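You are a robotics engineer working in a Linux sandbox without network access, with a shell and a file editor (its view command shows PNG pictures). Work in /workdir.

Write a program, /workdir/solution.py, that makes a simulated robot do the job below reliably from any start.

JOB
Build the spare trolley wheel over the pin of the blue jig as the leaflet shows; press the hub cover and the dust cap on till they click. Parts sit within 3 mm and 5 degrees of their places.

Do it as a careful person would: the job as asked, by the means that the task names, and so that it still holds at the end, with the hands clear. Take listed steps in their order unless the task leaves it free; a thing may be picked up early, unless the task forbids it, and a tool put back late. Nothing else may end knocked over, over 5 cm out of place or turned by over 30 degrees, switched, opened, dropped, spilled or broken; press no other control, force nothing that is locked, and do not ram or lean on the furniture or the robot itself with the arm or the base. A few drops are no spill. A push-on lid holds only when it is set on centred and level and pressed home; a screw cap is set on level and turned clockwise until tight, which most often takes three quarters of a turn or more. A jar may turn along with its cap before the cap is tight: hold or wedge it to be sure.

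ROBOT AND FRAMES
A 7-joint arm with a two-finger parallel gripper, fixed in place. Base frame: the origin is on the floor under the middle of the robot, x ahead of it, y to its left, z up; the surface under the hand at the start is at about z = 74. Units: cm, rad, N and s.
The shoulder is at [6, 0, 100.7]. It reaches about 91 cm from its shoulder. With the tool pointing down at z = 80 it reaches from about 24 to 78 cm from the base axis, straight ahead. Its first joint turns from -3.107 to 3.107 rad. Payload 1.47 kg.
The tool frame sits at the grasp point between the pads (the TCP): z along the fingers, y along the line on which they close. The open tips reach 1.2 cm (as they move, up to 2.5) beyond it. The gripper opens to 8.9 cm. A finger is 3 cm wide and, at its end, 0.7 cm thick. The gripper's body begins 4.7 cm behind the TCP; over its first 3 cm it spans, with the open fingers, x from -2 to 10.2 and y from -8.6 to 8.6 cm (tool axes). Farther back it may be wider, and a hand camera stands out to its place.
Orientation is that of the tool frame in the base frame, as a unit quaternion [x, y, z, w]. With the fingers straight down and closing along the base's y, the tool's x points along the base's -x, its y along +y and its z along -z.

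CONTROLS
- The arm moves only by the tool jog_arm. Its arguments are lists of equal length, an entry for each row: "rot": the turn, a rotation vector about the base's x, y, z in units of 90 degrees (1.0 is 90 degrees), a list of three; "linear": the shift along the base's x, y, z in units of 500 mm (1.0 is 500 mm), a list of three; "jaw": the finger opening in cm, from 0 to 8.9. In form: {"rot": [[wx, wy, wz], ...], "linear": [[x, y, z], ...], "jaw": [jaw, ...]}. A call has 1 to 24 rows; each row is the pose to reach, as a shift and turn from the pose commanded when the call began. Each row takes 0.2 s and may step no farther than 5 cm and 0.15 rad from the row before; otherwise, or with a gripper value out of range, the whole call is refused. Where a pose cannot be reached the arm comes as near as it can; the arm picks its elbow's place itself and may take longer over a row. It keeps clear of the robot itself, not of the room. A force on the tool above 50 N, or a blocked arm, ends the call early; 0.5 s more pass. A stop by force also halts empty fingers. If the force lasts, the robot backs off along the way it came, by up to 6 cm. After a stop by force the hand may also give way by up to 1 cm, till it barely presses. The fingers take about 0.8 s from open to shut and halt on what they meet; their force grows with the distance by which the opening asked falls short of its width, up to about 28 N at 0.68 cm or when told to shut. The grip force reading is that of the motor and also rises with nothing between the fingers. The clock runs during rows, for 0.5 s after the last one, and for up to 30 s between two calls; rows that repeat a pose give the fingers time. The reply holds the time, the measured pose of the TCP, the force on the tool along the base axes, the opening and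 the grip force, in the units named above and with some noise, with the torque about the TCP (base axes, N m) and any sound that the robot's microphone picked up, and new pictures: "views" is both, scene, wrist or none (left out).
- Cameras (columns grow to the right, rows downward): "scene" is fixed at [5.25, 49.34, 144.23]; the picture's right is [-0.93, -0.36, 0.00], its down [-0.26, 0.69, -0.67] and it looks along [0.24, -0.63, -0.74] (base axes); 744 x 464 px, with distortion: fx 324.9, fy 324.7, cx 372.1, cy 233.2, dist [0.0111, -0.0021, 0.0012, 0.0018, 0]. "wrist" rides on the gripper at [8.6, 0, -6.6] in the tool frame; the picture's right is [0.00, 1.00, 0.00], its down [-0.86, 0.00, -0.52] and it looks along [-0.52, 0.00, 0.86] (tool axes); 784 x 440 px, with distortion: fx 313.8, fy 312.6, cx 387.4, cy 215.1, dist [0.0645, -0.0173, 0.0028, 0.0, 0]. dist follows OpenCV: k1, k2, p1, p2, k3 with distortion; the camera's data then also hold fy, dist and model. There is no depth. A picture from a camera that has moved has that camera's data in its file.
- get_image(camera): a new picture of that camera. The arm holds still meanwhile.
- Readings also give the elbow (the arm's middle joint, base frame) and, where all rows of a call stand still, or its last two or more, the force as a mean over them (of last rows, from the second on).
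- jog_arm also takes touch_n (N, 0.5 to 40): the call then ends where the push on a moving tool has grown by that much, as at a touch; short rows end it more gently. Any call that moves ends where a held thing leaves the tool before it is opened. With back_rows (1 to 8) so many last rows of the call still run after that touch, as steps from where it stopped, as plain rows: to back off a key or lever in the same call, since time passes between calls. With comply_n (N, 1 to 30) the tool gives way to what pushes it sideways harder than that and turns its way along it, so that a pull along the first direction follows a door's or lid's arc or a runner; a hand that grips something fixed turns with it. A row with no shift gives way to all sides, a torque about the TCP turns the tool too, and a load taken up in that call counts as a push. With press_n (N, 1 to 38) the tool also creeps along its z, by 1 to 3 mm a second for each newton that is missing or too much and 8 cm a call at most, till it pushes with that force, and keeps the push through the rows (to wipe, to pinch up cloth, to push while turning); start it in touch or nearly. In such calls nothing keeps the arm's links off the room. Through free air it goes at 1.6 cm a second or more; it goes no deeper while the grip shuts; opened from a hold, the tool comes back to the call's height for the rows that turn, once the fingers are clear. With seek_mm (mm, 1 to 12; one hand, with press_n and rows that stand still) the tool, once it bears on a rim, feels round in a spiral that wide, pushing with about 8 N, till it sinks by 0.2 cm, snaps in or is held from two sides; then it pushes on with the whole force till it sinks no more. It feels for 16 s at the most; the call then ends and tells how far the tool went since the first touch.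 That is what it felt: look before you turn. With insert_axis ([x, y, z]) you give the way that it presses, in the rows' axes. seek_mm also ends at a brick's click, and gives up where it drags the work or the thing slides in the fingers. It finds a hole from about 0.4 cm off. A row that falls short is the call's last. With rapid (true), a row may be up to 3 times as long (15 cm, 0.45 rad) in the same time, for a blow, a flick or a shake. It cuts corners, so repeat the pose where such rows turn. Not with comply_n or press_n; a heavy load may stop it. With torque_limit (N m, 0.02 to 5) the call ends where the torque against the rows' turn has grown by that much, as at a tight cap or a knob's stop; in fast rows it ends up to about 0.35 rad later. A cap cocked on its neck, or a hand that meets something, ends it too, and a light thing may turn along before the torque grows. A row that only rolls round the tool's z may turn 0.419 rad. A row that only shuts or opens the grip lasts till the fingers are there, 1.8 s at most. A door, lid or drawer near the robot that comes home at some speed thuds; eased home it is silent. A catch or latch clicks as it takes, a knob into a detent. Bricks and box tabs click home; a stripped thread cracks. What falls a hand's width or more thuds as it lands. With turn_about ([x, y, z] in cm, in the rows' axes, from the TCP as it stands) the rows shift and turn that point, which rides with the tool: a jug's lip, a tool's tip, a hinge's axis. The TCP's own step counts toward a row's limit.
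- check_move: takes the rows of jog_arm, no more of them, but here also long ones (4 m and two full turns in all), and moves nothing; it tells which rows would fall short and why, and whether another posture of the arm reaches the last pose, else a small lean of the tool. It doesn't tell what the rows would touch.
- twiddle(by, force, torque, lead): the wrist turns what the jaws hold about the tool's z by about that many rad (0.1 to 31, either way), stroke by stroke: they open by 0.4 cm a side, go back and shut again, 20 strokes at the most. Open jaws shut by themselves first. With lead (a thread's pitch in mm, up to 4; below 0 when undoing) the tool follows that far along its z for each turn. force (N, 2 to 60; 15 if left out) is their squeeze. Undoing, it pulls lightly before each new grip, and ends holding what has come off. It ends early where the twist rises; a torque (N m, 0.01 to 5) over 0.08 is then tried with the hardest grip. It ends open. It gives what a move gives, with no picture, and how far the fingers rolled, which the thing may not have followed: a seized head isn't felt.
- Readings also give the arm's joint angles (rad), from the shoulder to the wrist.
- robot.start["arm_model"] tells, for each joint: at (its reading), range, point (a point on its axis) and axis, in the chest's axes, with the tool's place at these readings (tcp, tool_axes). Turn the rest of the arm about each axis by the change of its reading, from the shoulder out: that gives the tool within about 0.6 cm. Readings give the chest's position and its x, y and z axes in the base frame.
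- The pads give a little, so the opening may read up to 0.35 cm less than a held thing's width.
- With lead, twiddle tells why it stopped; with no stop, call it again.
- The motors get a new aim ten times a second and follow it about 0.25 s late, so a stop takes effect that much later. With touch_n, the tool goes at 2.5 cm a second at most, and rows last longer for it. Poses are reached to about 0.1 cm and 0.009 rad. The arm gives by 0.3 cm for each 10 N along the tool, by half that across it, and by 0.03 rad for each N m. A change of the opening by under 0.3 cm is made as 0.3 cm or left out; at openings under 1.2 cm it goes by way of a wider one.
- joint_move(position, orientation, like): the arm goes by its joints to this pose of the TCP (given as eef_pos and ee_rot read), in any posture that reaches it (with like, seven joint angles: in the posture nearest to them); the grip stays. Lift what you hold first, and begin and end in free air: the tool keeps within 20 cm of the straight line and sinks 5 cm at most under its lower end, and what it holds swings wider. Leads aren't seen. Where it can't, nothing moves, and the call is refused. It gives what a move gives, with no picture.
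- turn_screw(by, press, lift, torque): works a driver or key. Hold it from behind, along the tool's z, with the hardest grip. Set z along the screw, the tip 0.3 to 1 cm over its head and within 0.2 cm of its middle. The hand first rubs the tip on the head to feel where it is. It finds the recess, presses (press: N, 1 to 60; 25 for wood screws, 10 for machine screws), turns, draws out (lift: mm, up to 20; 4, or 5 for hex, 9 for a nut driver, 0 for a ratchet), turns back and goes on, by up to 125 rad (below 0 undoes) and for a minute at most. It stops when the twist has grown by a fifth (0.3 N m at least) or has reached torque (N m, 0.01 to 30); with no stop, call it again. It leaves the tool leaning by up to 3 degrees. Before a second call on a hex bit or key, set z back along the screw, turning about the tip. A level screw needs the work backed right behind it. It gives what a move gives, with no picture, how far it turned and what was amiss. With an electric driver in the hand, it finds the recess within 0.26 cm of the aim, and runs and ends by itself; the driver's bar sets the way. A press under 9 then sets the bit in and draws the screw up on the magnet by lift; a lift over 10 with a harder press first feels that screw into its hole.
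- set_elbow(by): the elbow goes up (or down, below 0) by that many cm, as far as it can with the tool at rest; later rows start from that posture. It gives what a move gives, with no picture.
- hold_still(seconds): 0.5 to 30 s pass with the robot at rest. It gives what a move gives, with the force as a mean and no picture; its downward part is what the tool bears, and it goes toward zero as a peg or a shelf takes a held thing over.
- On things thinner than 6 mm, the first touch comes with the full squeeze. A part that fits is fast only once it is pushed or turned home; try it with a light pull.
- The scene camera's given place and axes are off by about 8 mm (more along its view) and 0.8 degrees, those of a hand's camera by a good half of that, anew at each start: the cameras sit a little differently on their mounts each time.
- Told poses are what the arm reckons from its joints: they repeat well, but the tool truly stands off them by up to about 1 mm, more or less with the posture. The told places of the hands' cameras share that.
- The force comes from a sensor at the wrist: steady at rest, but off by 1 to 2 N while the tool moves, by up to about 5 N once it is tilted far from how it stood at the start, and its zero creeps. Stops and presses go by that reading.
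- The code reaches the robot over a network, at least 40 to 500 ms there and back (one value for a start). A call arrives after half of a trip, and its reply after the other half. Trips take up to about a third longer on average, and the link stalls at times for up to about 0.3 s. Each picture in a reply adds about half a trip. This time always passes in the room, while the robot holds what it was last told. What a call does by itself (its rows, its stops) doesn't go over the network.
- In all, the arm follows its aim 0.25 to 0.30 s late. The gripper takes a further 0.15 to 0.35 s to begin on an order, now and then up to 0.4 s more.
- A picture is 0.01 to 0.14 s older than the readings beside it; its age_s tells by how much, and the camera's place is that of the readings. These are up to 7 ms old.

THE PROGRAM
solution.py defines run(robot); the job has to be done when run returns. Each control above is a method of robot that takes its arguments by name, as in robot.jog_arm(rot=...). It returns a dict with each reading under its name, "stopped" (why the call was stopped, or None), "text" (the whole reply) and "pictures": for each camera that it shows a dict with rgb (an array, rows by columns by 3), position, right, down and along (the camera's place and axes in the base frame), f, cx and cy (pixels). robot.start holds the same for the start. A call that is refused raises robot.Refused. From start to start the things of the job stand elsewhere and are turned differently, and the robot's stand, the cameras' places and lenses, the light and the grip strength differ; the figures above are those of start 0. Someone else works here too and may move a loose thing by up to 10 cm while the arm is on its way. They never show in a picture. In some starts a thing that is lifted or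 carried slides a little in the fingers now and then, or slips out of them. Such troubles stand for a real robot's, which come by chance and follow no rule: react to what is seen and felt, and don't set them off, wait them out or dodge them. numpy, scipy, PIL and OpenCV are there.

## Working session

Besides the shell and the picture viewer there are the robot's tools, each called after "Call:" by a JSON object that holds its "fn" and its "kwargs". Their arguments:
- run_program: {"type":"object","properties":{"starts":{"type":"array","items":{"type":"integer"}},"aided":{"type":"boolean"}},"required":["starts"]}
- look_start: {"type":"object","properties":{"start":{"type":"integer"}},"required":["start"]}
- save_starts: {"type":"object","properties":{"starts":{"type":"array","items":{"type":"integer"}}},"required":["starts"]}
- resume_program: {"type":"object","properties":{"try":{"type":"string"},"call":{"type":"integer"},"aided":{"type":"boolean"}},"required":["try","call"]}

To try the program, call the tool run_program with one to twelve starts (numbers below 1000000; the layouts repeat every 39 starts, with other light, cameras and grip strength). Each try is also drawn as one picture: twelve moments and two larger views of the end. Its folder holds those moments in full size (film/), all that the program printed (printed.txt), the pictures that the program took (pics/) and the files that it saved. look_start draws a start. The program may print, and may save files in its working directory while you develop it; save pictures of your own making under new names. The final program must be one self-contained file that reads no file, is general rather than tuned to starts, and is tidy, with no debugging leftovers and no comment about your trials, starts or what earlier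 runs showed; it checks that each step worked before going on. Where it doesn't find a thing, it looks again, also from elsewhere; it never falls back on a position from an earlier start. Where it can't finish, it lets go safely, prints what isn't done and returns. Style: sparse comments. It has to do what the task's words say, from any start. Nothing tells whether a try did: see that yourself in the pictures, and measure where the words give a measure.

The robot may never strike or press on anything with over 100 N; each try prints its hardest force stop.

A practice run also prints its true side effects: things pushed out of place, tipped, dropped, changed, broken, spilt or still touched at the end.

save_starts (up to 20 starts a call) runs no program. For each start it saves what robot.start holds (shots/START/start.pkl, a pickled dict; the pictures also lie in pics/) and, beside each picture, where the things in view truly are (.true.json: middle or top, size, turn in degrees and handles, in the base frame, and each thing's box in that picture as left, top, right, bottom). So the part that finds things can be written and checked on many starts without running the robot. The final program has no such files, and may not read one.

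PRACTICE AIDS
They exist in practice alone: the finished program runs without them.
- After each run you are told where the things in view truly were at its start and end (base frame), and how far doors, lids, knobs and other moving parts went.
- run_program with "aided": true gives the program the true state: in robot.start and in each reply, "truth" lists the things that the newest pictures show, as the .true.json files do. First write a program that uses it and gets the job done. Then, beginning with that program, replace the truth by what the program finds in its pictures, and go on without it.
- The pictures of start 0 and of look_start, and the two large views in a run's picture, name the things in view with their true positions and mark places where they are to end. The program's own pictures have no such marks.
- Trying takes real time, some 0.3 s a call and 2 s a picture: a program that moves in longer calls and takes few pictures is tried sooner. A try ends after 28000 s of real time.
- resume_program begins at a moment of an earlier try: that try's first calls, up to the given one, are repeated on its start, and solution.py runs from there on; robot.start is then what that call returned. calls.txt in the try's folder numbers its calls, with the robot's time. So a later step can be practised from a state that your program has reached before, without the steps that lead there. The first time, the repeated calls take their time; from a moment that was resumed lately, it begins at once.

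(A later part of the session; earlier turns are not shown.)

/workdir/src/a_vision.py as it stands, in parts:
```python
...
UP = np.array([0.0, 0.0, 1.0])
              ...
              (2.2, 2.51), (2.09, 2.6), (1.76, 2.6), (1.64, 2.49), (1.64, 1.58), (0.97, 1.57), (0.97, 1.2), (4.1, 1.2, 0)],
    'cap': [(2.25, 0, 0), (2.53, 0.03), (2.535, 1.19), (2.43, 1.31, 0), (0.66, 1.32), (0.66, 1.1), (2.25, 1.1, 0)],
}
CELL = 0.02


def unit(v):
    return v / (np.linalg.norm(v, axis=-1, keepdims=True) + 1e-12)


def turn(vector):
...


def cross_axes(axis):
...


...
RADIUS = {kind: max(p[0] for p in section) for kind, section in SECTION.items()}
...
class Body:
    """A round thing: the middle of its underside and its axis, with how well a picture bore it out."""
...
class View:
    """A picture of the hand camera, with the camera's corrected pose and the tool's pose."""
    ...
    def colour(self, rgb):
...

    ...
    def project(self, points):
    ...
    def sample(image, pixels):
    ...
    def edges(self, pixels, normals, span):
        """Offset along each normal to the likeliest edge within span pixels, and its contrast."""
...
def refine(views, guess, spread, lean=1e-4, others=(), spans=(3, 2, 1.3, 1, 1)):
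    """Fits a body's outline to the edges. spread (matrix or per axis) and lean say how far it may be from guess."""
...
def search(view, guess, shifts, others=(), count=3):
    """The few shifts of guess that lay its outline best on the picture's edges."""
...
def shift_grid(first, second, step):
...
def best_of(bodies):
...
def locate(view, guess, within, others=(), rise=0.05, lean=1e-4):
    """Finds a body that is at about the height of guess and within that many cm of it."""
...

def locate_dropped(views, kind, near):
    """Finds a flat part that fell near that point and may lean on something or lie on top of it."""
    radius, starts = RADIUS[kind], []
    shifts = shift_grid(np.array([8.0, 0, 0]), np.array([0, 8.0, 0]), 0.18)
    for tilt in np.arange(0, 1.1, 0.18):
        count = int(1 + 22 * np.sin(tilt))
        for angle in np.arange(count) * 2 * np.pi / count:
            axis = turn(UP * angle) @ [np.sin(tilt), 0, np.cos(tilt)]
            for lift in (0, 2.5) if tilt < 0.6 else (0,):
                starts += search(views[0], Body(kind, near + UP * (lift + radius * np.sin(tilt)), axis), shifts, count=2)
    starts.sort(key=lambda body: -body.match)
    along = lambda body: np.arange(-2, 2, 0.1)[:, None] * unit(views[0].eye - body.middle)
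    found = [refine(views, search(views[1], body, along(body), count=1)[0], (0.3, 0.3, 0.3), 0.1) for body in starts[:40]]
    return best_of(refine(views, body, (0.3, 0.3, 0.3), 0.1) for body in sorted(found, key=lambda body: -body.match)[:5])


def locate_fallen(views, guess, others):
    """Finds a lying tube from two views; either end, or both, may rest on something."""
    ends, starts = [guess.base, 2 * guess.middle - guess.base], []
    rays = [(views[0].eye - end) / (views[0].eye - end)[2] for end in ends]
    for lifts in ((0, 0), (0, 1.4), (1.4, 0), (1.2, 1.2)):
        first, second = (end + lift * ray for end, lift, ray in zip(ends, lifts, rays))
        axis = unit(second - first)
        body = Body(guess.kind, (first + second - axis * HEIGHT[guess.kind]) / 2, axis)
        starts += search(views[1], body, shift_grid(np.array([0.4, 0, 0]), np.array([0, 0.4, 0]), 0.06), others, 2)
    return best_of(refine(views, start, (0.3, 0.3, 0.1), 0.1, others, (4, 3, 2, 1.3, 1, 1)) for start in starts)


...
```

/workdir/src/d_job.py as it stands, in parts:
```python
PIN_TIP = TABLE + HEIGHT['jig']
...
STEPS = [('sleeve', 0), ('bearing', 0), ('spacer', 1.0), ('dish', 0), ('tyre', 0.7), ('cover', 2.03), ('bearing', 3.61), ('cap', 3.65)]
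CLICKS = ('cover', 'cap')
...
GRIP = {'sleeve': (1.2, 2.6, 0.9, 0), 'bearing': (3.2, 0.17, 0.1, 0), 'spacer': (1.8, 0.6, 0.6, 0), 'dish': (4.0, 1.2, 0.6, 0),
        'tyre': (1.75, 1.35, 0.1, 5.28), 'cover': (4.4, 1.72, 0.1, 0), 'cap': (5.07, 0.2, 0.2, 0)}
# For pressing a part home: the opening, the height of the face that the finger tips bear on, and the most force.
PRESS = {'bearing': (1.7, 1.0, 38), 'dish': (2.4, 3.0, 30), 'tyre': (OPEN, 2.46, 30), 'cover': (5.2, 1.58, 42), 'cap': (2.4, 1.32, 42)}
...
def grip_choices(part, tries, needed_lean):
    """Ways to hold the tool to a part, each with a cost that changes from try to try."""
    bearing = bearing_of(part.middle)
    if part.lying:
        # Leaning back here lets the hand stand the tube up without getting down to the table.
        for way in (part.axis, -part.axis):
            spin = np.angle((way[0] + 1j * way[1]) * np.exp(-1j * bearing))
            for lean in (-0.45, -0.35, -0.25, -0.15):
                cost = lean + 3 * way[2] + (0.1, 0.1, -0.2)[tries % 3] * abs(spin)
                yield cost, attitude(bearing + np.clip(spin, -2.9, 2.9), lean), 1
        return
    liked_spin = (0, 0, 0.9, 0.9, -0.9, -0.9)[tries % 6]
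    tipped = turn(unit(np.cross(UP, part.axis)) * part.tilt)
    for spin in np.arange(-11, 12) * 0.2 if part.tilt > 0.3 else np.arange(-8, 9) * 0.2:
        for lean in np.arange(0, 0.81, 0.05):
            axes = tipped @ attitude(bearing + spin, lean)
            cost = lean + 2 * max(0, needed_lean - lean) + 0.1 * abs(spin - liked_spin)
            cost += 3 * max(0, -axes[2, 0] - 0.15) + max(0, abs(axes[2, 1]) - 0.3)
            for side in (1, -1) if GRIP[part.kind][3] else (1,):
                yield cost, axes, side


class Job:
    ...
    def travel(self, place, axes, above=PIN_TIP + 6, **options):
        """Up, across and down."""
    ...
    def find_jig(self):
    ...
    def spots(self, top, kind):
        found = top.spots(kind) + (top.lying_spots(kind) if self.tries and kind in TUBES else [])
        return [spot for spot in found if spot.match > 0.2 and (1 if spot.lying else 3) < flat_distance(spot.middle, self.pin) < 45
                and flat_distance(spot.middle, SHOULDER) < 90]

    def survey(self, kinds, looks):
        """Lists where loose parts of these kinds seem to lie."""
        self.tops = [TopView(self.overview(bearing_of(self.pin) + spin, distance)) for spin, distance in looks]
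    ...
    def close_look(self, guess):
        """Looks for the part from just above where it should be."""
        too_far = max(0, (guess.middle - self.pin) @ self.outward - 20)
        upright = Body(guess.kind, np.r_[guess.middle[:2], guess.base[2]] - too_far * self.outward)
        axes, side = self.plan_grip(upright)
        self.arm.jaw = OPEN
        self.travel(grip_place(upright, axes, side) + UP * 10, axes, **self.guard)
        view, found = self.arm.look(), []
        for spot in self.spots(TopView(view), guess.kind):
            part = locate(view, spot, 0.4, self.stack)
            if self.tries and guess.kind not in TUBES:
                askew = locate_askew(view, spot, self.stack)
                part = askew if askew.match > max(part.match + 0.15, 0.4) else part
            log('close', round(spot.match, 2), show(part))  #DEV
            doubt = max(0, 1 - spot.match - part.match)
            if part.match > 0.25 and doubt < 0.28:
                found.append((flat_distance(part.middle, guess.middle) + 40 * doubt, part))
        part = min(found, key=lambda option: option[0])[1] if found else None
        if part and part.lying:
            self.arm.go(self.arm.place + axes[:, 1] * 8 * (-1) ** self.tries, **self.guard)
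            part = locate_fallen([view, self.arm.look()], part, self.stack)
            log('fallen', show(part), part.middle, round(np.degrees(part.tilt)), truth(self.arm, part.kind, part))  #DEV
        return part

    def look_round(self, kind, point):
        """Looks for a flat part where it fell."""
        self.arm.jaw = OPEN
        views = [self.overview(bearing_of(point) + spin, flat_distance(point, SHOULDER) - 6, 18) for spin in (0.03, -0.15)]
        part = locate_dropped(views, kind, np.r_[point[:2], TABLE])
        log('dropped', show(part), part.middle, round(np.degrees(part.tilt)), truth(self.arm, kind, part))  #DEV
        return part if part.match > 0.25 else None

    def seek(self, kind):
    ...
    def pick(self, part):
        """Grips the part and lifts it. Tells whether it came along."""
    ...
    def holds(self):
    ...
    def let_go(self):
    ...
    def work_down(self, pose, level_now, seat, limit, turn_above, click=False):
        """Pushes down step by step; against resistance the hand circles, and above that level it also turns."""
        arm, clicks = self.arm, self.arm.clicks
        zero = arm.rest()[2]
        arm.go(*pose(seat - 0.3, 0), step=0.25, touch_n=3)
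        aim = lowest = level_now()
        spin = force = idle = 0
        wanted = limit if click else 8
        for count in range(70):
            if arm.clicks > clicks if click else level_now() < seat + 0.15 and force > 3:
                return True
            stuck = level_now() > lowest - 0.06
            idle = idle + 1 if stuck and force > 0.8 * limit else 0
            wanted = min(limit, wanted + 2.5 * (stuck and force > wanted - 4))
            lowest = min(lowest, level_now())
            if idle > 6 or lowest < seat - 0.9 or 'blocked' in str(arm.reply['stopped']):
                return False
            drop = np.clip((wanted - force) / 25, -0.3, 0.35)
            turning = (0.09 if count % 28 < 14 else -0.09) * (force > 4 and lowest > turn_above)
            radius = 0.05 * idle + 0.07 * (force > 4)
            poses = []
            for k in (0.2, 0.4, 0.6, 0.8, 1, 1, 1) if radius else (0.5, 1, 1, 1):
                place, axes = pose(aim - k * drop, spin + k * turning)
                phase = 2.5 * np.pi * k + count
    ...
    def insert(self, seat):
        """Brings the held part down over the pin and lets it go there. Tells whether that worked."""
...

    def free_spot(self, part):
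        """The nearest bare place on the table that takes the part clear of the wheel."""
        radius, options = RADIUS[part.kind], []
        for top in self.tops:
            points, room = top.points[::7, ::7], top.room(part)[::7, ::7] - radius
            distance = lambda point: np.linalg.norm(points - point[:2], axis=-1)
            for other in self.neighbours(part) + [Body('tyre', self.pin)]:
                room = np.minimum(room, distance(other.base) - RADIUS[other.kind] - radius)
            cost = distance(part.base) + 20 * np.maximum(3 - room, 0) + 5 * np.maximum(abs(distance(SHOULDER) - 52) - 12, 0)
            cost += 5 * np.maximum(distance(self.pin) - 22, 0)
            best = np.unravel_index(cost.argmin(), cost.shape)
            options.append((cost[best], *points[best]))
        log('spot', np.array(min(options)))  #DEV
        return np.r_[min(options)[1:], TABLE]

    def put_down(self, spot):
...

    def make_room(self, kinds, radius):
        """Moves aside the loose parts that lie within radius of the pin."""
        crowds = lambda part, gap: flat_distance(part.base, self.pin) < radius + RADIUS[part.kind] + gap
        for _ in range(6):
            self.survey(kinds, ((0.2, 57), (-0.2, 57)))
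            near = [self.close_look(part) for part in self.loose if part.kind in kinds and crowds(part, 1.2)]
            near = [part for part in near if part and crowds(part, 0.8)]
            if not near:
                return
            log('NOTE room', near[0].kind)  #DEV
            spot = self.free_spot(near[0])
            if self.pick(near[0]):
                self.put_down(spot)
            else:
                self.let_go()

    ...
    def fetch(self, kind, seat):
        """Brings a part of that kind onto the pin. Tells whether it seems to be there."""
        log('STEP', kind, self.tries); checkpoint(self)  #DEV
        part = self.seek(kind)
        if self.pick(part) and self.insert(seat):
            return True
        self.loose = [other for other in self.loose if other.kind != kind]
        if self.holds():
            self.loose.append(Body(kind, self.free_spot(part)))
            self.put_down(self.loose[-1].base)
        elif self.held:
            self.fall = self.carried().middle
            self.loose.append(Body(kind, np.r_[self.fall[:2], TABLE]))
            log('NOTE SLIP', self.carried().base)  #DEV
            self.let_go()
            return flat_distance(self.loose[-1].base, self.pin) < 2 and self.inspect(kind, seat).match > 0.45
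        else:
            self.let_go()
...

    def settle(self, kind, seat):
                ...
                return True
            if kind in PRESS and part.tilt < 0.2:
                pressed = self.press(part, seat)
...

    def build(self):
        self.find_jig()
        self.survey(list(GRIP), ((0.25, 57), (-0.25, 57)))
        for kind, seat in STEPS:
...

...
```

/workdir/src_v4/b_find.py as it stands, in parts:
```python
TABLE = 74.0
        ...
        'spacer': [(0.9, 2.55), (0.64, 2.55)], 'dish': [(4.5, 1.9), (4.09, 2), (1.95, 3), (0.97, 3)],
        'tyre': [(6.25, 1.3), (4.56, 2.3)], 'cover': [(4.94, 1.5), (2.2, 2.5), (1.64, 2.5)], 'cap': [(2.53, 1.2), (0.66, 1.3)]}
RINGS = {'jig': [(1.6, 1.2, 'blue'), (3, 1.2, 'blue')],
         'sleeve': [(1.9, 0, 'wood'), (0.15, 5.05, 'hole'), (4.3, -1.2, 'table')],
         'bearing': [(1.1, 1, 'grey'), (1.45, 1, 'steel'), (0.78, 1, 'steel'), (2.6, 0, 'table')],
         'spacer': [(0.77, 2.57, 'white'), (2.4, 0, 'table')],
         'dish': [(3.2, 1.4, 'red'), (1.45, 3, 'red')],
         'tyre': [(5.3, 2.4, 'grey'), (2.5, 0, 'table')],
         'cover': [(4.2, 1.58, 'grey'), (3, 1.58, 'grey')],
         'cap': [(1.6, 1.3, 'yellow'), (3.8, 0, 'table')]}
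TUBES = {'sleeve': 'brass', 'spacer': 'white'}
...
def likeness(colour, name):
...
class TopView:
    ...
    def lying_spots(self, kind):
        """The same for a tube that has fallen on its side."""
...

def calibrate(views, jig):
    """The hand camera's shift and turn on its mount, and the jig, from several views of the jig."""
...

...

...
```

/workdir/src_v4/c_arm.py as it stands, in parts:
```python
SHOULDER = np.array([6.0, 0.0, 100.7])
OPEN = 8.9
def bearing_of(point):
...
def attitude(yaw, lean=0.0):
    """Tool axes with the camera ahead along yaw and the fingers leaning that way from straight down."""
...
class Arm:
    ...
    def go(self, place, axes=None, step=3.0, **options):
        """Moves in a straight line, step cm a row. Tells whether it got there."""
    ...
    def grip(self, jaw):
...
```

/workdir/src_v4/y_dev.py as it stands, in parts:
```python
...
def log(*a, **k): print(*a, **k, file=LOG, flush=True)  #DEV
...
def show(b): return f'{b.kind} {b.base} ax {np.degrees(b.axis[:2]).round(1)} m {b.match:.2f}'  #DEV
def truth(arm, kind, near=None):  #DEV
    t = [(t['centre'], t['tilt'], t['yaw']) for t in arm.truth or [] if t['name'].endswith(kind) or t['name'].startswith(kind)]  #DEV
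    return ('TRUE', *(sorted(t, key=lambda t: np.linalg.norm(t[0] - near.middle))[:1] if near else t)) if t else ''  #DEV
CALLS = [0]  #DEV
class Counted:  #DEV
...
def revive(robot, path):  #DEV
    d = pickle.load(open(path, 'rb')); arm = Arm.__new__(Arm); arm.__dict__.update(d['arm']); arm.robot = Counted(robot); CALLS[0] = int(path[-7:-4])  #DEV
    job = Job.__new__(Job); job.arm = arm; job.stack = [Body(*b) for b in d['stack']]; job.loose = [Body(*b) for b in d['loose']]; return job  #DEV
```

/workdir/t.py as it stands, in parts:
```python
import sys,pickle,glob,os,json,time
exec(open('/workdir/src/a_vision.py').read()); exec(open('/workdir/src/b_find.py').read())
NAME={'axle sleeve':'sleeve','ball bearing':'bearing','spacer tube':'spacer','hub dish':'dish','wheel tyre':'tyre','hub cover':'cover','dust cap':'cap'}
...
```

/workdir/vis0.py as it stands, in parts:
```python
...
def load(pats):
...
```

View /workdir/tmp/b.png

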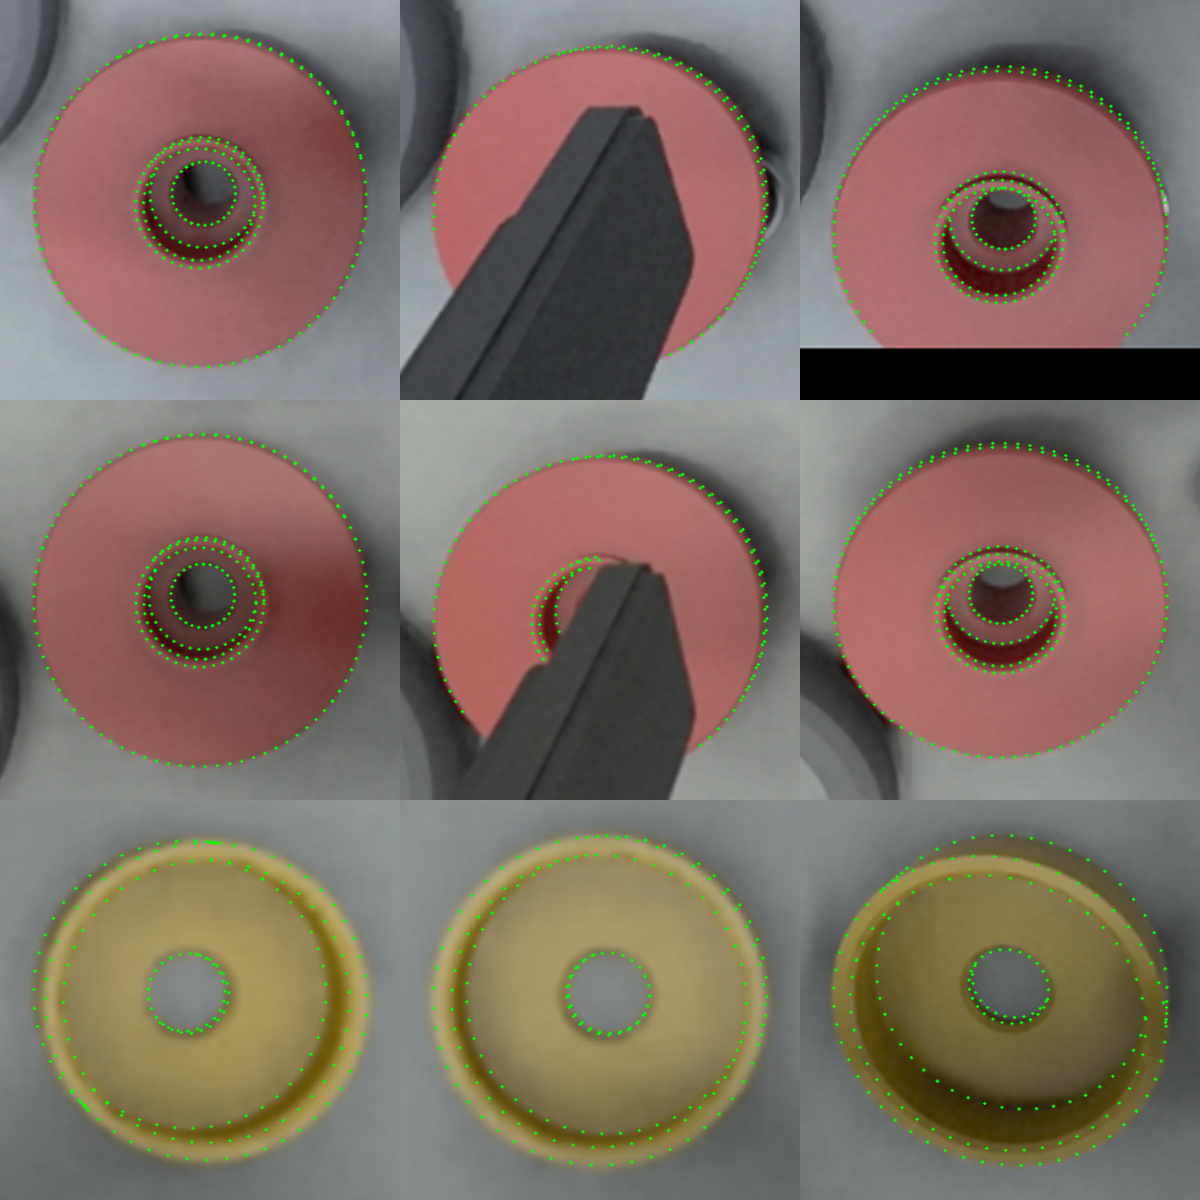

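```bash
cd /workdir && python - <<'EOF'
s=open('src/a_vision.py').read()
s=s.replace("""    'cap': [(2.25, 0, 0), (2.53, 0.03), (2.535, 1.19), (2.43, 1.31, 0), (0.66, 1.32), (0.66, 1.1), (2.25, 1.1, 0)],
""","""    'cap': [(2.25, 0, 0), (2.53, 0.03), (2.535, 1.19), (2.43, 1.31, 0), (0.66, 1.32), (0.66, 1.1), (2.25, 1.1, 0)],
    'upturned dish': [(0.97, 0, 0), (2, 0, 0), (4.5, 1, 0), (4.95, 2.3), (4.95, 2.56), (1.88, 2.56), (1.88, 3), (1.64, 3),
                      (1.64, 2), (0.97, 2)],
    'upturned cover': [(0.97, 0, 0), (2.2, 0, 0), (4.94, 1.1, 0), (4.93, 1.4), (4.45, 1.4, 0), (4.45, 2.6), (4.1, 2.6),
                       (4.1, 1.4, 0), (0.97, 1.4)],
    'upturned cap': [(0.66, 0, 0), (2.53, 0, 0), (2.53, 1.3), (2.25, 1.32), (2.25, 0.2, 0), (0.7, 0.2)],
""")
open('src/a_vision.py','w').write(s)
EOF
cat > e24.py <<'EOF'
exec(open('t.py').read())
import re
from multiprocessing import Pool
def V(f):
    d=pickle.load(open(f,'rb')); return View(d['pictures']['wrist'],d['mount'],d['cal'],d['state']['width']),d
def job(a):
    d,p,kind,mode=a; v,dd=V(f'{d}/v{p:03d}.pkl')
    t=[t for t in dd['truth'] if NAME.get(t['name'])==kind]
    if not t: return None
    t=t[0]; c=np.array(t['centre'])
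    if mode=='dropped':
        vs=[V(f'{d}/v{p-1:03d}.pkl')[0],v]; r=[locate_dropped(vs,k,np.r_[c[:2]+[2,-3],74]) for k in (kind,'upturned '+kind)]
    else:
        if c[2]>75.7: return None
        r=[locate(v,Body(k,[*c[:2],74]),0.8) for k in (kind,'upturned '+kind)]
    return f"{kind} {mode} tilt {t['tilt']} {d[5:]} {p} "+' | '.join(f'm {b.match:.2f} err {np.linalg.norm(b.middle-c):.2f} t {np.degrees(b.tilt):.0f}' for b in r)
J=[]
for d in sorted(glob.glob('runs/026_*')+glob.glob('runs/028_*')):
    seen=set()
    for l in open(d+'/log.txt'):
        if l.startswith('  picture'): p=int(l.split()[1])
        m=re.match(r'(close|dropped) (?:[\d.]+ )?(dish|cover|cap) ',l)
        if m and (p,) not in seen and sum(1 for s in seen if s[0]==m[0][:5]+m[2])<2: J.append((d,p,m[2],m[1])); seen|={(p,),(m[0][:5]+m[2],p)}
with Pool(8) as P: print('\n'.join(sorted(r for r in P.map(job,J) if r)))
EOF
nproc; time OMP_NUM_THREADS=1 python e24.py
```

```text
2
cap close tilt 0 026_start201 104 m 0.65 err 0.07 t 0 | m 0.42 err 0.10 t 0
cap close tilt 0 026_start202 61 m 0.64 err 0.07 t 0 | m 0.42 err 0.11 t 0
cap close tilt 0 026_start203 68 m 0.73 err 0.11 t 0 | m 0.39 err 0.15 t 0
cap close tilt 0 026_start207 61 m 0.60 err 0.07 t 0 | m 0.46 err 0.21 t 0
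cap close tilt 0 028_start210 50 m 0.66 err 0.13 t 0 | m 0.43 err 0.18 t 0
cap close tilt 0 028_start211 50 m 0.73 err 0.13 t 0 | m 0.40 err 0.15 t 0
cap close tilt 0 028_start211 54 m 0.74 err 0.10 t 0 | m 0.43 err 0.13 t 0
cap close tilt 0 028_start212 26 m 0.75 err 0.10 t 0 | m 0.43 err 0.13 t 0
cap close tilt 0 028_start212 54 m 0.78 err 0.11 t 0 | m 0.44 err 0.14 t 0
cap close tilt 0 028_start213 52 m 0.71 err 0.09 t 0 | m 0.42 err 0.13 t 0
cap close tilt 0 028_start214 46 m 0.77 err 0.10 t 0 | m 0.45 err 0.11 t 0
cap close tilt 0 028_start215 49 m 0.76 err 0.07 t 0 | m 0.43 err 0.08 t 0
cap close tilt 0 028_start216 31 m 0.62 err 0.13 t 0 | m 0.42 err 0.16 t 0
cap close tilt 0 028_start216 48 m 0.63 err 0.08 t 0 | m 0.41 err 0.11 t 0
cap close tilt 0 028_start217 45 m 0.59 err 0.09 t 0 | m 0.41 err 0.14 t 0
cap close tilt 0 028_start218 50 m 0.66 err 0.15 t 0 | m 0.41 err 0.19 t 0
cap close tilt 0 028_start219 48 m 0.66 err 0.15 t 0 | m 0.43 err 0.20 t 0
cap close tilt 0 028_start220 45 m 0.74 err 0.08 t 0 | m 0.43 err 0.09 t 0
cap close tilt 0 028_start221 51 m 0.59 err 0.08 t 0 | m 0.40 err 0.13 t 0
cap close tilt 180 028_start214 53 m 0.56 err 0.10 t 0 | m 0.58 err 0.12 t 0
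cap dropped tilt 180 026_start201 110 m 0.56 err 1.02 t 16 | m 0.62 err 0.10 t 4
cap dropped tilt 180 026_start202 64 m 0.56 err 1.13 t 19 | m 0.72 err 0.06 t 3
cap dropped tilt 180 026_start207 64 m 0.66 err 0.31 t 21 | m 0.70 err 0.10 t 3
cap dropped tilt 180 026_start207 67 m 0.64 err 0.18 t 26 | m 0.72 err 0.08 t 3
cap dropped tilt 180 028_start214 49 m 0.56 err 1.10 t 17 | m 0.65 err 0.05 t 5
cover close tilt 0 026_start201 86 m 0.65 err 0.04 t 0 | m 0.25 err 0.11 t 0
cover close tilt 0 026_start202 45 m 0.56 err 0.05 t 0 | m 0.27 err 0.04 t 0
cover close tilt 0 026_start203 41 m 0.73 err 0.03 t 0 | m 0.29 err 0.04 t 0
cover close tilt 0 026_start203 49 m 0.72 err 0.06 t 0 | m 0.26 err 0.12 t 0
cover close tilt 0 026_start207 45 m 0.58 err 0.06 t 0 | m 0.23 err 0.09 t 0
cover close tilt 0 028_start210 40 m 0.56 err 0.04 t 0 | m 0.25 err 0.14 t 0
cover close tilt 0 028_start211 40 m 0.69 err 0.06 t 0 | m 0.27 err 0.09 t 0
cover close tilt 0 028_start212 44 m 0.74 err 0.15 t 0 | m 0.26 err 0.11 t 0
cover close tilt 0 028_start213 26 m 0.58 err 0.09 t 0 | m 0.28 err 0.07 t 0
cover close tilt 0 028_start213 42 m 0.57 err 0.04 t 0 | m 0.27 err 0.16 t 0
cover close tilt 0 028_start214 36 m 0.75 err 0.12 t 0 | m 0.31 err 0.06 t 0
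cover close tilt 0 028_start215 40 m 0.71 err 0.06 t 0 | m 0.27 err 0.10 t 0
cover close tilt 0 028_start216 39 m 0.46 err 0.08 t 0 | m 0.20 err 0.07 t 0
cover close tilt 0 028_start217 35 m 0.45 err 0.10 t 0 | m 0.23 err 0.09 t 0
cover close tilt 0 028_start218 40 m 0.69 err 0.10 t 0 | m 0.24 err 0.05 t 0
cover close tilt 0 028_start219 39 m 0.58 err 0.09 t 0 | m 0.29 err 0.08 t 0
cover close tilt 0 028_start220 35 m 0.66 err 0.08 t 0 | m 0.26 err 0.08 t 0
cover close tilt 0 028_start221 25 m 0.54 err 0.03 t 0 | m 0.28 err 0.04 t 0
cover close tilt 0 028_start221 41 m 0.49 err 0.08 t 0 | m 0.27 err 0.09 t 0
cover dropped tilt 0 026_start201 89 m 0.59 err 0.03 t 0 | m 0.22 err 10.05 t 30
cover dropped tilt 0 026_start203 52 m 0.70 err 0.08 t 0 | m 0.24 err 11.26 t 9
cover dropped tilt 33 026_start202 48 m 0.50 err 0.08 t 33 | m 0.34 err 9.26 t 3
cover dropped tilt 44 026_start207 48 m 0.46 err 0.19 t 44 | m 0.35 err 7.59 t 3
dish close tilt 0 026_start200 30 m 0.75 err 0.03 t 0 | m 0.19 err 0.05 t 0
dish close tilt 0 026_start201 69 m 0.68 err 0.04 t 0 | m 0.21 err 0.23 t 0
dish close tilt 0 026_start202 29 m 0.66 err 0.04 t 0 | m 0.17 err 0.04 t 0
dish close tilt 0 026_start203 32 m 0.75 err 0.05 t 0 | m 0.17 err 0.40 t 0
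dish close tilt 0 026_start204 29 m 0.79 err 0.03 t 0 | m 0.21 err 0.10 t 0
dish close tilt 0 026_start205 29 m 0.74 err 0.01 t 0 | m 0.20 err 0.24 t 0
dish close tilt 0 026_start206 33 m 0.79 err 0.08 t 0 | m 0.21 err 0.05 t 0
dish close tilt 0 026_start207 29 m 0.67 err 0.05 t 0 | m 0.19 err 0.25 t 0
dish close tilt 0 028_start210 30 m 0.69 err 0.06 t 0 | m 0.17 err 0.31 t 0
dish close tilt 0 028_start211 30 m 0.77 err 0.07 t 0 | m 0.22 err 0.36 t 0
dish close tilt 0 028_start212 30 m 0.74 err 0.06 t 0 | m 0.19 err 0.27 t 0
dish close tilt 0 028_start212 34 m 0.72 err 0.04 t 0 | m 0.14 err 0.80 t 0
dish close tilt 0 028_start213 30 m 0.72 err 0.12 t 0 | m 0.16 err 0.19 t 0
dish close tilt 0 028_start214 26 m 0.77 err 0.11 t 0 | m 0.18 err 0.20 t 0
dish close tilt 0 028_start215 30 m 0.76 err 0.04 t 0 | m 0.21 err 0.29 t 0
dish close tilt 0 028_start216 25 m 0.61 err 0.02 t 0 | m 0.14 err 0.24 t 0
dish close tilt 0 028_start217 25 m 0.55 err 0.12 t 0 | m 0.18 err 0.51 t 0
dish close tilt 0 028_start218 26 m 0.69 err 0.04 t 0 | m 0.18 err 0.39 t 0
dish close tilt 0 028_start219 25 m 0.68 err 0.08 t 0 | m 0.21 err 0.34 t 0
dish close tilt 0 028_start220 25 m 0.75 err 0.02 t 0 | m 0.22 err 0.03 t 0
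dish close tilt 0 028_start221 29 m 0.60 err 0.05 t 0 | m 0.17 err 0.09 t 0
dish close tilt 180 026_start206 37 m 0.18 err 0.34 t 0 | m 0.42 err 0.01 t 0
dish dropped tilt 0 026_start202 32 m 0.64 err 0.06 t 1 | m 0.41 err 1.89 t 4
dish dropped tilt 14 026_start203 35 m 0.74 err 0.03 t 14 | m 0.47 err 11.05 t 1
dish dropped tilt 14 026_start207 32 m 0.64 err 0.10 t 14 | m 0.28 err 0.90 t 15
dish dropped tilt 180 026_start206 36 m 0.22 err 2.41 t 23 | m 0.61 err 0.08 t 0
dish dropped tilt 8 026_start201 73 m 0.69 err 0.11 t 8 | m 0.29 err 0.39 t 15
real	4m7.785s
user	6m49.637s
sys	0m42.351s
```

```bash
cd /workdir && python - <<'EOF'
s=open('src/a_vision.py').read()
s=s.replace("(2.25, 1.32), (2.25, 0.2, 0), (0.7, 0.2)],\n}\n","(2.25, 1.32), (2.25, 0.2), (0.7, 0.2)],\n}\nUPTURNED = {kind: 'upturned ' + kind for kind in ('dish', 'cover', 'cap')}\n")
i=s.index('def locate_dropped'); j=s.index('def locate_fallen')
s=s[:i]+s[j:]
open('src/a_vision.py','w').write(s)
b=open('src/b_find.py').read()
b=b.replace("""'cap': [(2.53, 1.2), (0.66, 1.3)]}""","""'cap': [(2.53, 1.2), (0.66, 1.3)],
        'upturned dish': [(4.95, 2.5), (1.64, 3)], 'upturned cover': [(4.94, 1.3), (4.1, 2.6)], 'upturned cap': [(2.53, 1.3)]}""")
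b=b.replace("""         'cover': [(4.2, 1.58, 'grey'), (3, 1.58, 'grey')],
         'cap': [(1.6, 1.3, 'yellow'), (3.8, 0, 'table')]}""","""         'cover': [(3, 1.58, 'grey'), (4.2, 1.58, 'grey')],
         'cap': [(1.6, 1.3, 'yellow'), (3.8, 0, 'table')],
         'upturned dish': [(3.5, 2.5, 'red')],
         'upturned cover': [(3, 1.4, 'grey')],
         'upturned cap': [(1.6, 0.7, 'yellow'), (3.8, 0, 'table')]}""")
b=b.replace('''def calibrate(views, jig):''','''def has_colour(view, body):
    radius, height, name = RINGS[body.kind][0]
    a, b = cross_axes(body.axis)
    t = np.linspace(0, 2 * np.pi, 24)[:, None]
    ring = body.base + height * body.axis + radius * (np.cos(t) * a + np.sin(t) * b)
    return likeness(view.colour(view.sample(view.rgb, view.project(ring))), name).mean() > 0.05


def locate_dropped(views, kind, near):
    """Finds a flat part that fell near that point and may lean on something or lie on top of it."""
    radius, starts = RADIUS[kind], []
    shifts = shift_grid(np.array([8.0, 0, 0]), np.array([0, 8.0, 0]), 0.18)
    for tilt in np.arange(0, 1.1, 0.18):
        count = int(1 + 22 * np.sin(tilt))
        for angle in np.arange(count) * 2 * np.pi / count:
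            axis = turn(UP * angle) @ [np.sin(tilt), 0, np.cos(tilt)]
            for lift in (0, 2.5) if tilt < 0.6 else (0,):
                starts += search(views[0], Body(kind, near + UP * (lift + radius * np.sin(tilt)), axis), shifts, count=2)
    starts.sort(key=lambda body: -body.match * (0.1 + has_colour(views[0], body)))
    along = lambda body: np.arange(-2, 2, 0.1)[:, None] * unit(views[0].eye - body.middle)
    found = [refine(views, search(views[1], body, along(body), count=1)[0], (0.3, 0.3, 0.3), 0.1) for body in starts[:40]]
    found = [body for body in sorted(found, key=lambda body: -body.match) if has_colour(views[0], body)]
    return best_of([Body(kind, near)] + [refine(views, body, (0.3, 0.3, 0.3), 0.1) for body in found[:5]])


def calibrate(views, jig):''')
open('src/b_find.py','w').write(b)
EOF
cat > e25.py <<'EOF'
exec(open('t.py').read())
import re
from multiprocessing import Pool
def V(f):
    d=pickle.load(open(f,'rb')); return View(d['pictures']['wrist'],d['mount'],d['cal'],d['state']['width']),d
def like(view,body):
    radius, height, name = RINGS[body.kind][0]
    a, b = cross_axes(body.axis); t = np.linspace(0, 2 * np.pi, 24)[:, None]
    ring = body.base + height * body.axis + radius * (np.cos(t) * a + np.sin(t) * b)
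    return likeness(view.colour(view.sample(view.rgb, view.project(ring))), name).mean()
def job(a):
    d,p,kind,mode,near=a; v,dd=V(f'{d}/v{p:03d}.pkl')
    t=[t for t in dd['truth'] if NAME.get(t['name'])==kind]
    t=min(t,key=lambda t:np.linalg.norm(np.array(t['centre'][:2])-near[:2])) if t else dict(centre=near,tilt='?'); c=np.array(t['centre'])
    ks=[kind]+([UPTURNED[kind]] if kind in UPTURNED else [])
    if mode=='dropped':
        vs=[V(f'{d}/v{p-1:03d}.pkl')[0],v]; r=[locate_dropped(vs,k,np.r_[near[:2]+[1,-2],74]) for k in ks]; v=vs[0]
    else:
        if c[2]>75.7: return None
        r=[locate(v,Body(k,[*c[:2],74]),0.8) for k in ks]
    return f"{kind} {mode} tilt {t['tilt']} {d[5:]} {p} "+' | '.join(f'm {b.match:.2f} err {np.linalg.norm(b.middle-c):.2f} t {np.degrees(b.tilt):.0f} col {like(v,b):.2f}' for b in r)
J=[]
for d in sorted(glob.glob('runs/026_*')+glob.glob('runs/028_*')):
    seen=set()
    for l in open(d+'/log.txt'):
        if l.startswith('  picture'): p=int(l.split()[1])
        m=re.match(r'(close|dropped) (?:[\d.]+ )?(dish|cover|cap|tyre|bearing) \[(.*?)\]',l)
        if m and (m[1]=='dropped' or m[2]=='cap') and (p,) not in seen and sum(1 for s in seen if s[0]==m[0][:5]+m[2])<(1 if m[1]=='close' and '214' not in d else 3): J.append((d,p,m[2],m[1],np.array(m[3].split(),float))); seen|={(p,),(m[0][:5]+m[2],p)}
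with Pool(2) as P: print('\n'.join(sorted(r for r in P.map(job,J) if r)))
EOF
time OMP_NUM_THREADS=1 python e25.py
```

```text
bearing dropped tilt 0 026_start201 19 m 0.64 err 0.10 t 2 col 0.57
bearing dropped tilt 0 026_start201 99 m 0.57 err 0.08 t 3 col 0.69
bearing dropped tilt 0 026_start203 18 m 0.82 err 0.06 t 1 col 0.51
bearing dropped tilt 0 026_start203 21 m 0.80 err 0.03 t 1 col 0.53
bearing dropped tilt 0 026_start205 19 m 0.69 err 0.04 t 1 col 0.06
bearing dropped tilt 0 026_start207 18 m 0.54 err 0.09 t 4 col 0.69
bearing dropped tilt 180 026_start200 19 m 0.81 err 0.13 t 0 col 0.58
bearing dropped tilt 180 026_start202 19 m 0.61 err 0.06 t 1 col 0.66
bearing dropped tilt 180 026_start204 19 m 0.76 err 0.09 t 1 col 0.46
bearing dropped tilt 180 026_start207 56 m 0.61 err 0.07 t 2 col 0.73
bearing dropped tilt 25 026_start202 56 m 0.41 err 0.58 t 24 col 0.28
bearing dropped tilt ? 026_start203 60 m 0.82 err 0.35 t 1 col 0.49
bearing dropped tilt ? 026_start206 18 m 0.84 err 4.39 t 0 col 0.10
cap close tilt 0 026_start201 104 m 0.65 err 0.07 t 0 col 0.63 | m 0.36 err 0.10 t 0 col 0.63
cap close tilt 0 026_start202 61 m 0.64 err 0.07 t 0 col 0.71 | m 0.35 err 0.11 t 0 col 0.72
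cap close tilt 0 026_start203 68 m 0.73 err 0.11 t 0 col 0.55 | m 0.33 err 0.15 t 0 col 0.54
cap close tilt 0 026_start207 61 m 0.60 err 0.07 t 0 col 0.87 | m 0.40 err 0.21 t 0 col 0.88
cap close tilt 0 028_start210 50 m 0.66 err 0.13 t 0 col 0.73 | m 0.37 err 0.18 t 0 col 0.70
cap close tilt 0 028_start211 50 m 0.73 err 0.13 t 0 col 0.49 | m 0.34 err 0.15 t 0 col 0.46
cap close tilt 0 028_start212 26 m 0.75 err 0.10 t 0 col 0.56 | m 0.36 err 0.13 t 0 col 0.53
cap close tilt 0 028_start213 52 m 0.71 err 0.09 t 0 col 0.77 | m 0.35 err 0.13 t 0 col 0.78
cap close tilt 0 028_start214 46 m 0.77 err 0.10 t 0 col 0.72 | m 0.37 err 0.11 t 0 col 0.72
cap close tilt 0 028_start214 63 m 0.79 err 0.11 t 0 col 0.90 | m 0.37 err 0.13 t 0 col 0.89
cap close tilt 0 028_start215 49 m 0.76 err 0.07 t 0 col 0.75 | m 0.35 err 0.08 t 0 col 0.74
cap close tilt 0 028_start216 31 m 0.62 err 0.13 t 0 col 0.77 | m 0.35 err 0.16 t 0 col 0.80
cap close tilt 0 028_start217 45 m 0.59 err 0.09 t 0 col 0.64 | m 0.34 err 0.14 t 0 col 0.62
cap close tilt 0 028_start218 50 m 0.66 err 0.15 t 0 col 0.70 | m 0.33 err 0.18 t 0 col 0.72
cap close tilt 0 028_start219 48 m 0.66 err 0.15 t 0 col 0.71 | m 0.36 err 0.20 t 0 col 0.69
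cap close tilt 0 028_start220 45 m 0.74 err 0.08 t 0 col 0.69 | m 0.36 err 0.09 t 0 col 0.70
cap close tilt 0 028_start221 51 m 0.59 err 0.08 t 0 col 0.75 | m 0.33 err 0.13 t 0 col 0.74
cap close tilt 180 028_start214 53 m 0.56 err 0.10 t 0 col 0.53 | m 0.57 err 0.12 t 0 col 0.70
cap dropped tilt 0 026_start201 119 m 0.00 err 23.92 t 0 col 0.00 | m 0.00 err 23.92 t 0 col 0.00
cap dropped tilt 0 026_start207 76 m 0.00 err 13.70 t 0 col 0.00 | m 0.00 err 13.70 t 0 col 0.00
cap dropped tilt 180 026_start201 110 m 0.57 err 1.03 t 16 col 0.38 | m 0.58 err 0.06 t 2 col 0.37
cap dropped tilt 180 026_start202 64 m 0.55 err 0.43 t 13 col 0.48 | m 0.70 err 0.06 t 2 col 0.50
cap dropped tilt 180 026_start207 64 m 0.66 err 0.25 t 22 col 0.45 | m 0.67 err 0.12 t 3 col 0.45
cap dropped tilt 180 026_start207 67 m 0.64 err 0.14 t 25 col 0.45 | m 0.70 err 0.08 t 2 col 0.45
cap dropped tilt 180 028_start214 49 m 0.65 err 0.21 t 4 col 0.59 | m 0.65 err 0.06 t 2 col 0.61
cap dropped tilt ? 026_start201 107 m 0.65 err 1.16 t 1 col 0.44 | m 0.67 err 1.03 t 4 col 0.46
cap dropped tilt ? 026_start203 71 m 0.57 err 0.69 t 22 col 0.47 | m 0.69 err 1.79 t 1 col 0.46
cap dropped tilt ? 026_start203 75 m 0.53 err 0.46 t 10 col 0.35 | m 0.66 err 1.81 t 2 col 0.33
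cap dropped tilt ? 026_start203 78 m 0.64 err 1.83 t 0 col 0.30 | m 0.69 err 1.70 t 1 col 0.33
cover dropped tilt 0 026_start201 89 m 0.60 err 0.03 t 0 col 0.92 | m 0.21 err 10.13 t 10 col 0.23
cover dropped tilt 0 026_start203 52 m 0.70 err 0.08 t 0 col 0.95 | m 0.23 err 10.25 t 23 col 0.11
cover dropped tilt 33 026_start202 48 m 0.50 err 0.08 t 33 col 0.45 | m 0.21 err 0.09 t 42 col 0.50
cover dropped tilt 44 026_start207 48 m 0.46 err 0.19 t 44 col 0.34 | m 0.33 err 7.56 t 2 col 0.10
dish dropped tilt 0 026_start202 32 m 0.64 err 0.06 t 1 col 0.49 | m 0.42 err 1.89 t 4 col 0.47
dish dropped tilt 14 026_start203 35 m 0.74 err 0.03 t 14 col 0.78 | m 0.30 err 0.54 t 11 col 0.58
dish dropped tilt 14 026_start207 32 m 0.64 err 0.10 t 14 col 0.78 | m 0.35 err 2.08 t 8 col 0.75
dish dropped tilt 180 026_start206 36 m 0.23 err 2.11 t 31 col 0.87 | m 0.61 err 0.07 t 0 col 0.88
dish dropped tilt 8 026_start201 73 m 0.69 err 0.11 t 8 col 0.67 | m 0.31 err 0.45 t 18 col 0.57
dish dropped tilt ? 026_start200 33 m 0.00 err 2.66 t 0 col 0.01 | m 0.00 err 2.66 t 0 col 0.01
dish dropped tilt ? 026_start204 32 m 0.21 err 1.04 t 1 col 0.79 | m 0.61 err 0.99 t 1 col 0.78
dish dropped tilt ? 026_start205 32 m 0.00 err 2.26 t 0 col 0.02 | m 0.00 err 2.26 t 0 col 0.02
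tyre dropped tilt 21 026_start201 82 m 0.59 err 0.04 t 21 col 0.95
tyre dropped tilt 24 026_start202 41 m 0.48 err 0.12 t 25 col 0.96
tyre dropped tilt 24 026_start203 45 m 0.58 err 0.07 t 24 col 0.94
tyre dropped tilt 40 026_start207 41 m 0.48 err 0.08 t 40 col 0.95
real	8m32.570s
user	15m3.235s
sys	1m24.008s
```

```bash
cd /workdir && sed -i 's/name).mean() > 0.05/name).mean() > 0.03/' src/b_find.py && python - <<'EOF'
b=open('src/b_find.py').read()
b=b.replace('''def calibrate(views, jig):''','''def either_way(part, find):
    """The part as it was found, or upturned if that fits about as well: an upturned part shows more edges."""
    other = find(UPTURNED[part.kind]) if part.kind in UPTURNED else part
    return other if other.match > 0.83 * part.match else part


def calibrate(views, jig):''')
open('src/b_find.py','w').write(b)
s=open('src/d_job.py').read()
def rep(a,b):
    global s
    assert s.count(a)==1,a
    s=s.replace(a,b)
rep("""'cap': (5.07, 0.2, 0.2, 0)}""","""'cap': (5.07, 0.2, 0.2, 0),
        'upturned dish': (3.76, 2.6, 0.05, 0), 'upturned cover': (0.5, 1.6, 0.1, 4.25), 'upturned cap': (5.07, 0.2, 0.2, 0)}""")
rep("""    liked_spin = (0, 0, 0.9, 0.9, -0.9, -0.9)[tries % 6]
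""","""    liked_spin = (0, 0, 0.9, 0.9, -0.9, -0.9)[tries % 6]
    if part.kind in UPTURNED.values():
        liked_spin, needed_lean = 1.4 * (-1) ** tries, 1.0
""")
rep("for lean in np.arange(0, 0.81, 0.05):","for lean in np.arange(0, max(0.8, needed_lean) + 0.01, 0.05):")
rep("cost += 3 * max(0, -axes[2, 0] - 0.15) + max(0, abs(axes[2, 1]) - 0.3)","cost += 3 * max(0, -axes[2, 0] - 0.15) + max(0, abs(axes[2, 1]) - 0.3) + 9 * max(0, axes[2, 2] + 0.53)")
rep("""        found = top.spots(kind) + (top.lying_spots(kind) if self.tries and kind in TUBES else [])
""","""        found = top.spots(kind)
        if self.tries and kind in TUBES:
            found += top.lying_spots(kind)
        if self.tries and kind in UPTURNED:
            found += [Body(kind, spot.base, match=spot.match) for spot in top.spots(UPTURNED[kind])]
""")
rep("""                part = askew if askew.match > max(part.match + 0.15, 0.4) else part
""","""                part = askew if askew.match > max(part.match + 0.15, 0.4) else part
                part = either_way(part, lambda kind: locate(view, Body(kind, spot.base), 0.6, self.stack))
""")
rep("""        part = locate_dropped(views, kind, np.r_[point[:2], TABLE])
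        log('dropped', show(part), part.middle, round(np.degrees(part.tilt)), truth(self.arm, kind, part))  #DEV
        return part if part.match > 0.25 else None""","""        find = lambda kind: locate_dropped(views, kind, np.r_[point[:2], TABLE])
        part = either_way(find(kind), find)
        log('dropped', show(part), part.middle, round(np.degrees(part.tilt)), truth(self.arm, kind, part))  #DEV
        return part if part.match > 0.3 else None""")
rep('''    def free_spot(self, part):
        """The nearest bare place on the table that takes the part clear of the wheel."""
        radius, options = RADIUS[part.kind], []''','''    def free_spot(self, part, radius=0):
        """The nearest bare place on the table that takes the part, or at least that radius, clear of the wheel."""
        radius, options = max(radius, RADIUS[part.kind]), []''')
rep('''    def make_room(self, kinds, radius):''','''    def turn_over(self, part):
        """Grips an upturned part leaning one way, and lets it go past its edge leaning the other way."""
        arm = self.arm
        self.fall = spot = self.free_spot(part, 7)
        if not self.pick(part):
            self.fall = part.middle
            return self.let_go()
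        lean = np.arctan2(self.held.axis[0], -self.held.axis[2])
        log('NOTE flip', round(lean, 2), spot)  #DEV
        if lean < 0.85:
            return self.put_down(spot)
        axes = attitude(bearing_of(spot) + np.copysign(1.4, np.cross(spot - SHOULDER, arm.axes[:, 0])[2]), lean - 2.15)
        camera = axes @ [10.2, 0, -4.7]
        place = spot - camera * [0.2, 0.2, 1]
        self.travel(place + UP * 8, axes, PIN_TIP + 9)
        arm.go(place, step=0.7, touch_n=5)
        arm.grip(OPEN)
        self.let_go()

    def make_room(self, kinds, radius):''')
rep("""        part = self.seek(kind)
        if self.pick(part) and self.insert(seat):
            return True
        self.loose = [other for other in self.loose if other.kind != kind]
        if self.holds():""","""        part = self.seek(kind)
        if part.kind == kind and self.pick(part) and self.insert(seat):
            return True
        self.loose = [other for other in self.loose if other.kind != kind]
        if part.kind != kind:
            self.turn_over(part)
        elif self.holds():""")
rep("if kind in PRESS and part.tilt < 0.2:","if kind in PRESS and part.tilt < 0.2 and (gap < 0.7 or kind not in CLICKS):")
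rep("self.survey(list(GRIP), ","self.survey(list(dict(STEPS)), ")
# seat a tight part fully
rep("""        spin = force = idle = 0
""","""        spin = force = drag = idle = 0
""")
rep("""            if arm.clicks > clicks if click else level_now() < seat + 0.15 and force > 3:
                return True
            stuck = level_now() > lowest - 0.06
""","""            stuck = level_now() > lowest - 0.06
            drag = drag if stuck else force
            if arm.clicks > clicks if click else level_now() < seat + 0.15 and force > min(drag + 3, 0.8 * limit):
                return True
""")
open('src/d_job.py','w').write(s)
y=open('src/y_dev.py').read()
y=y.replace("def truth(arm, kind, near=None):  #DEV\n","def truth(arm, kind, near=None):  #DEV\n    kind = kind.split()[-1]  #DEV\n")
y=y.replace("job.loose = [Body(*b) for b in d['loose']]; return job","job.loose = [Body(*b) for b in d['loose']]; job.tops, job.undone, job.held, job.fall, job.spin, job.tries = [], [], None, None, 0.0, 0; return job")
open('src/y_dev.py','w').write(y)
EOF
cat > x8.py <<'EOF'

def flip_upright(job, kind):
    """experiment: turn an upright part upside down"""
    job.survey([kind], ((0.25, 57), (-0.25, 57)))
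    part = job.seek(kind)
    global grip_choices
    old = grip_choices
    grip_choices = lambda p, t, n: ((c + 0.1 * abs(np.cross(unit((p.base - SHOULDER) * [1, 1, 0]), unit(a[:, 0] * [1, 1, 0]))[2] - 1) * 3, a, s) for c, a, s in old(p, t, 1.0))
    job.turn_over(part)
    grip_choices = old

def run(robot):
    job = Job(Counted(robot))
    job.find_jig()
    job.survey(list(dict(STEPS)), ((0.25, 57), (-0.25, 57)))
    for kind in ('cap', 'dish', 'cover'):
        job.tries = 0
        log('STEP', kind, 0)
        flip_upright(job, kind)
        for job.tries in (1, 2, 3):
            try:
                part = job.seek(kind)
            except Stuck as e:
                print(e); break
            t = truth(job.arm, kind, part)
            print(kind, job.tries, show(part), t)
            if part.kind == kind or (kind == 'cover' and not DO_COVER): break
            job.turn_over(part)
        job.fall = None
DO_COVER = False
EOF
./build.sh x8.py
```

```text
(no output)
```

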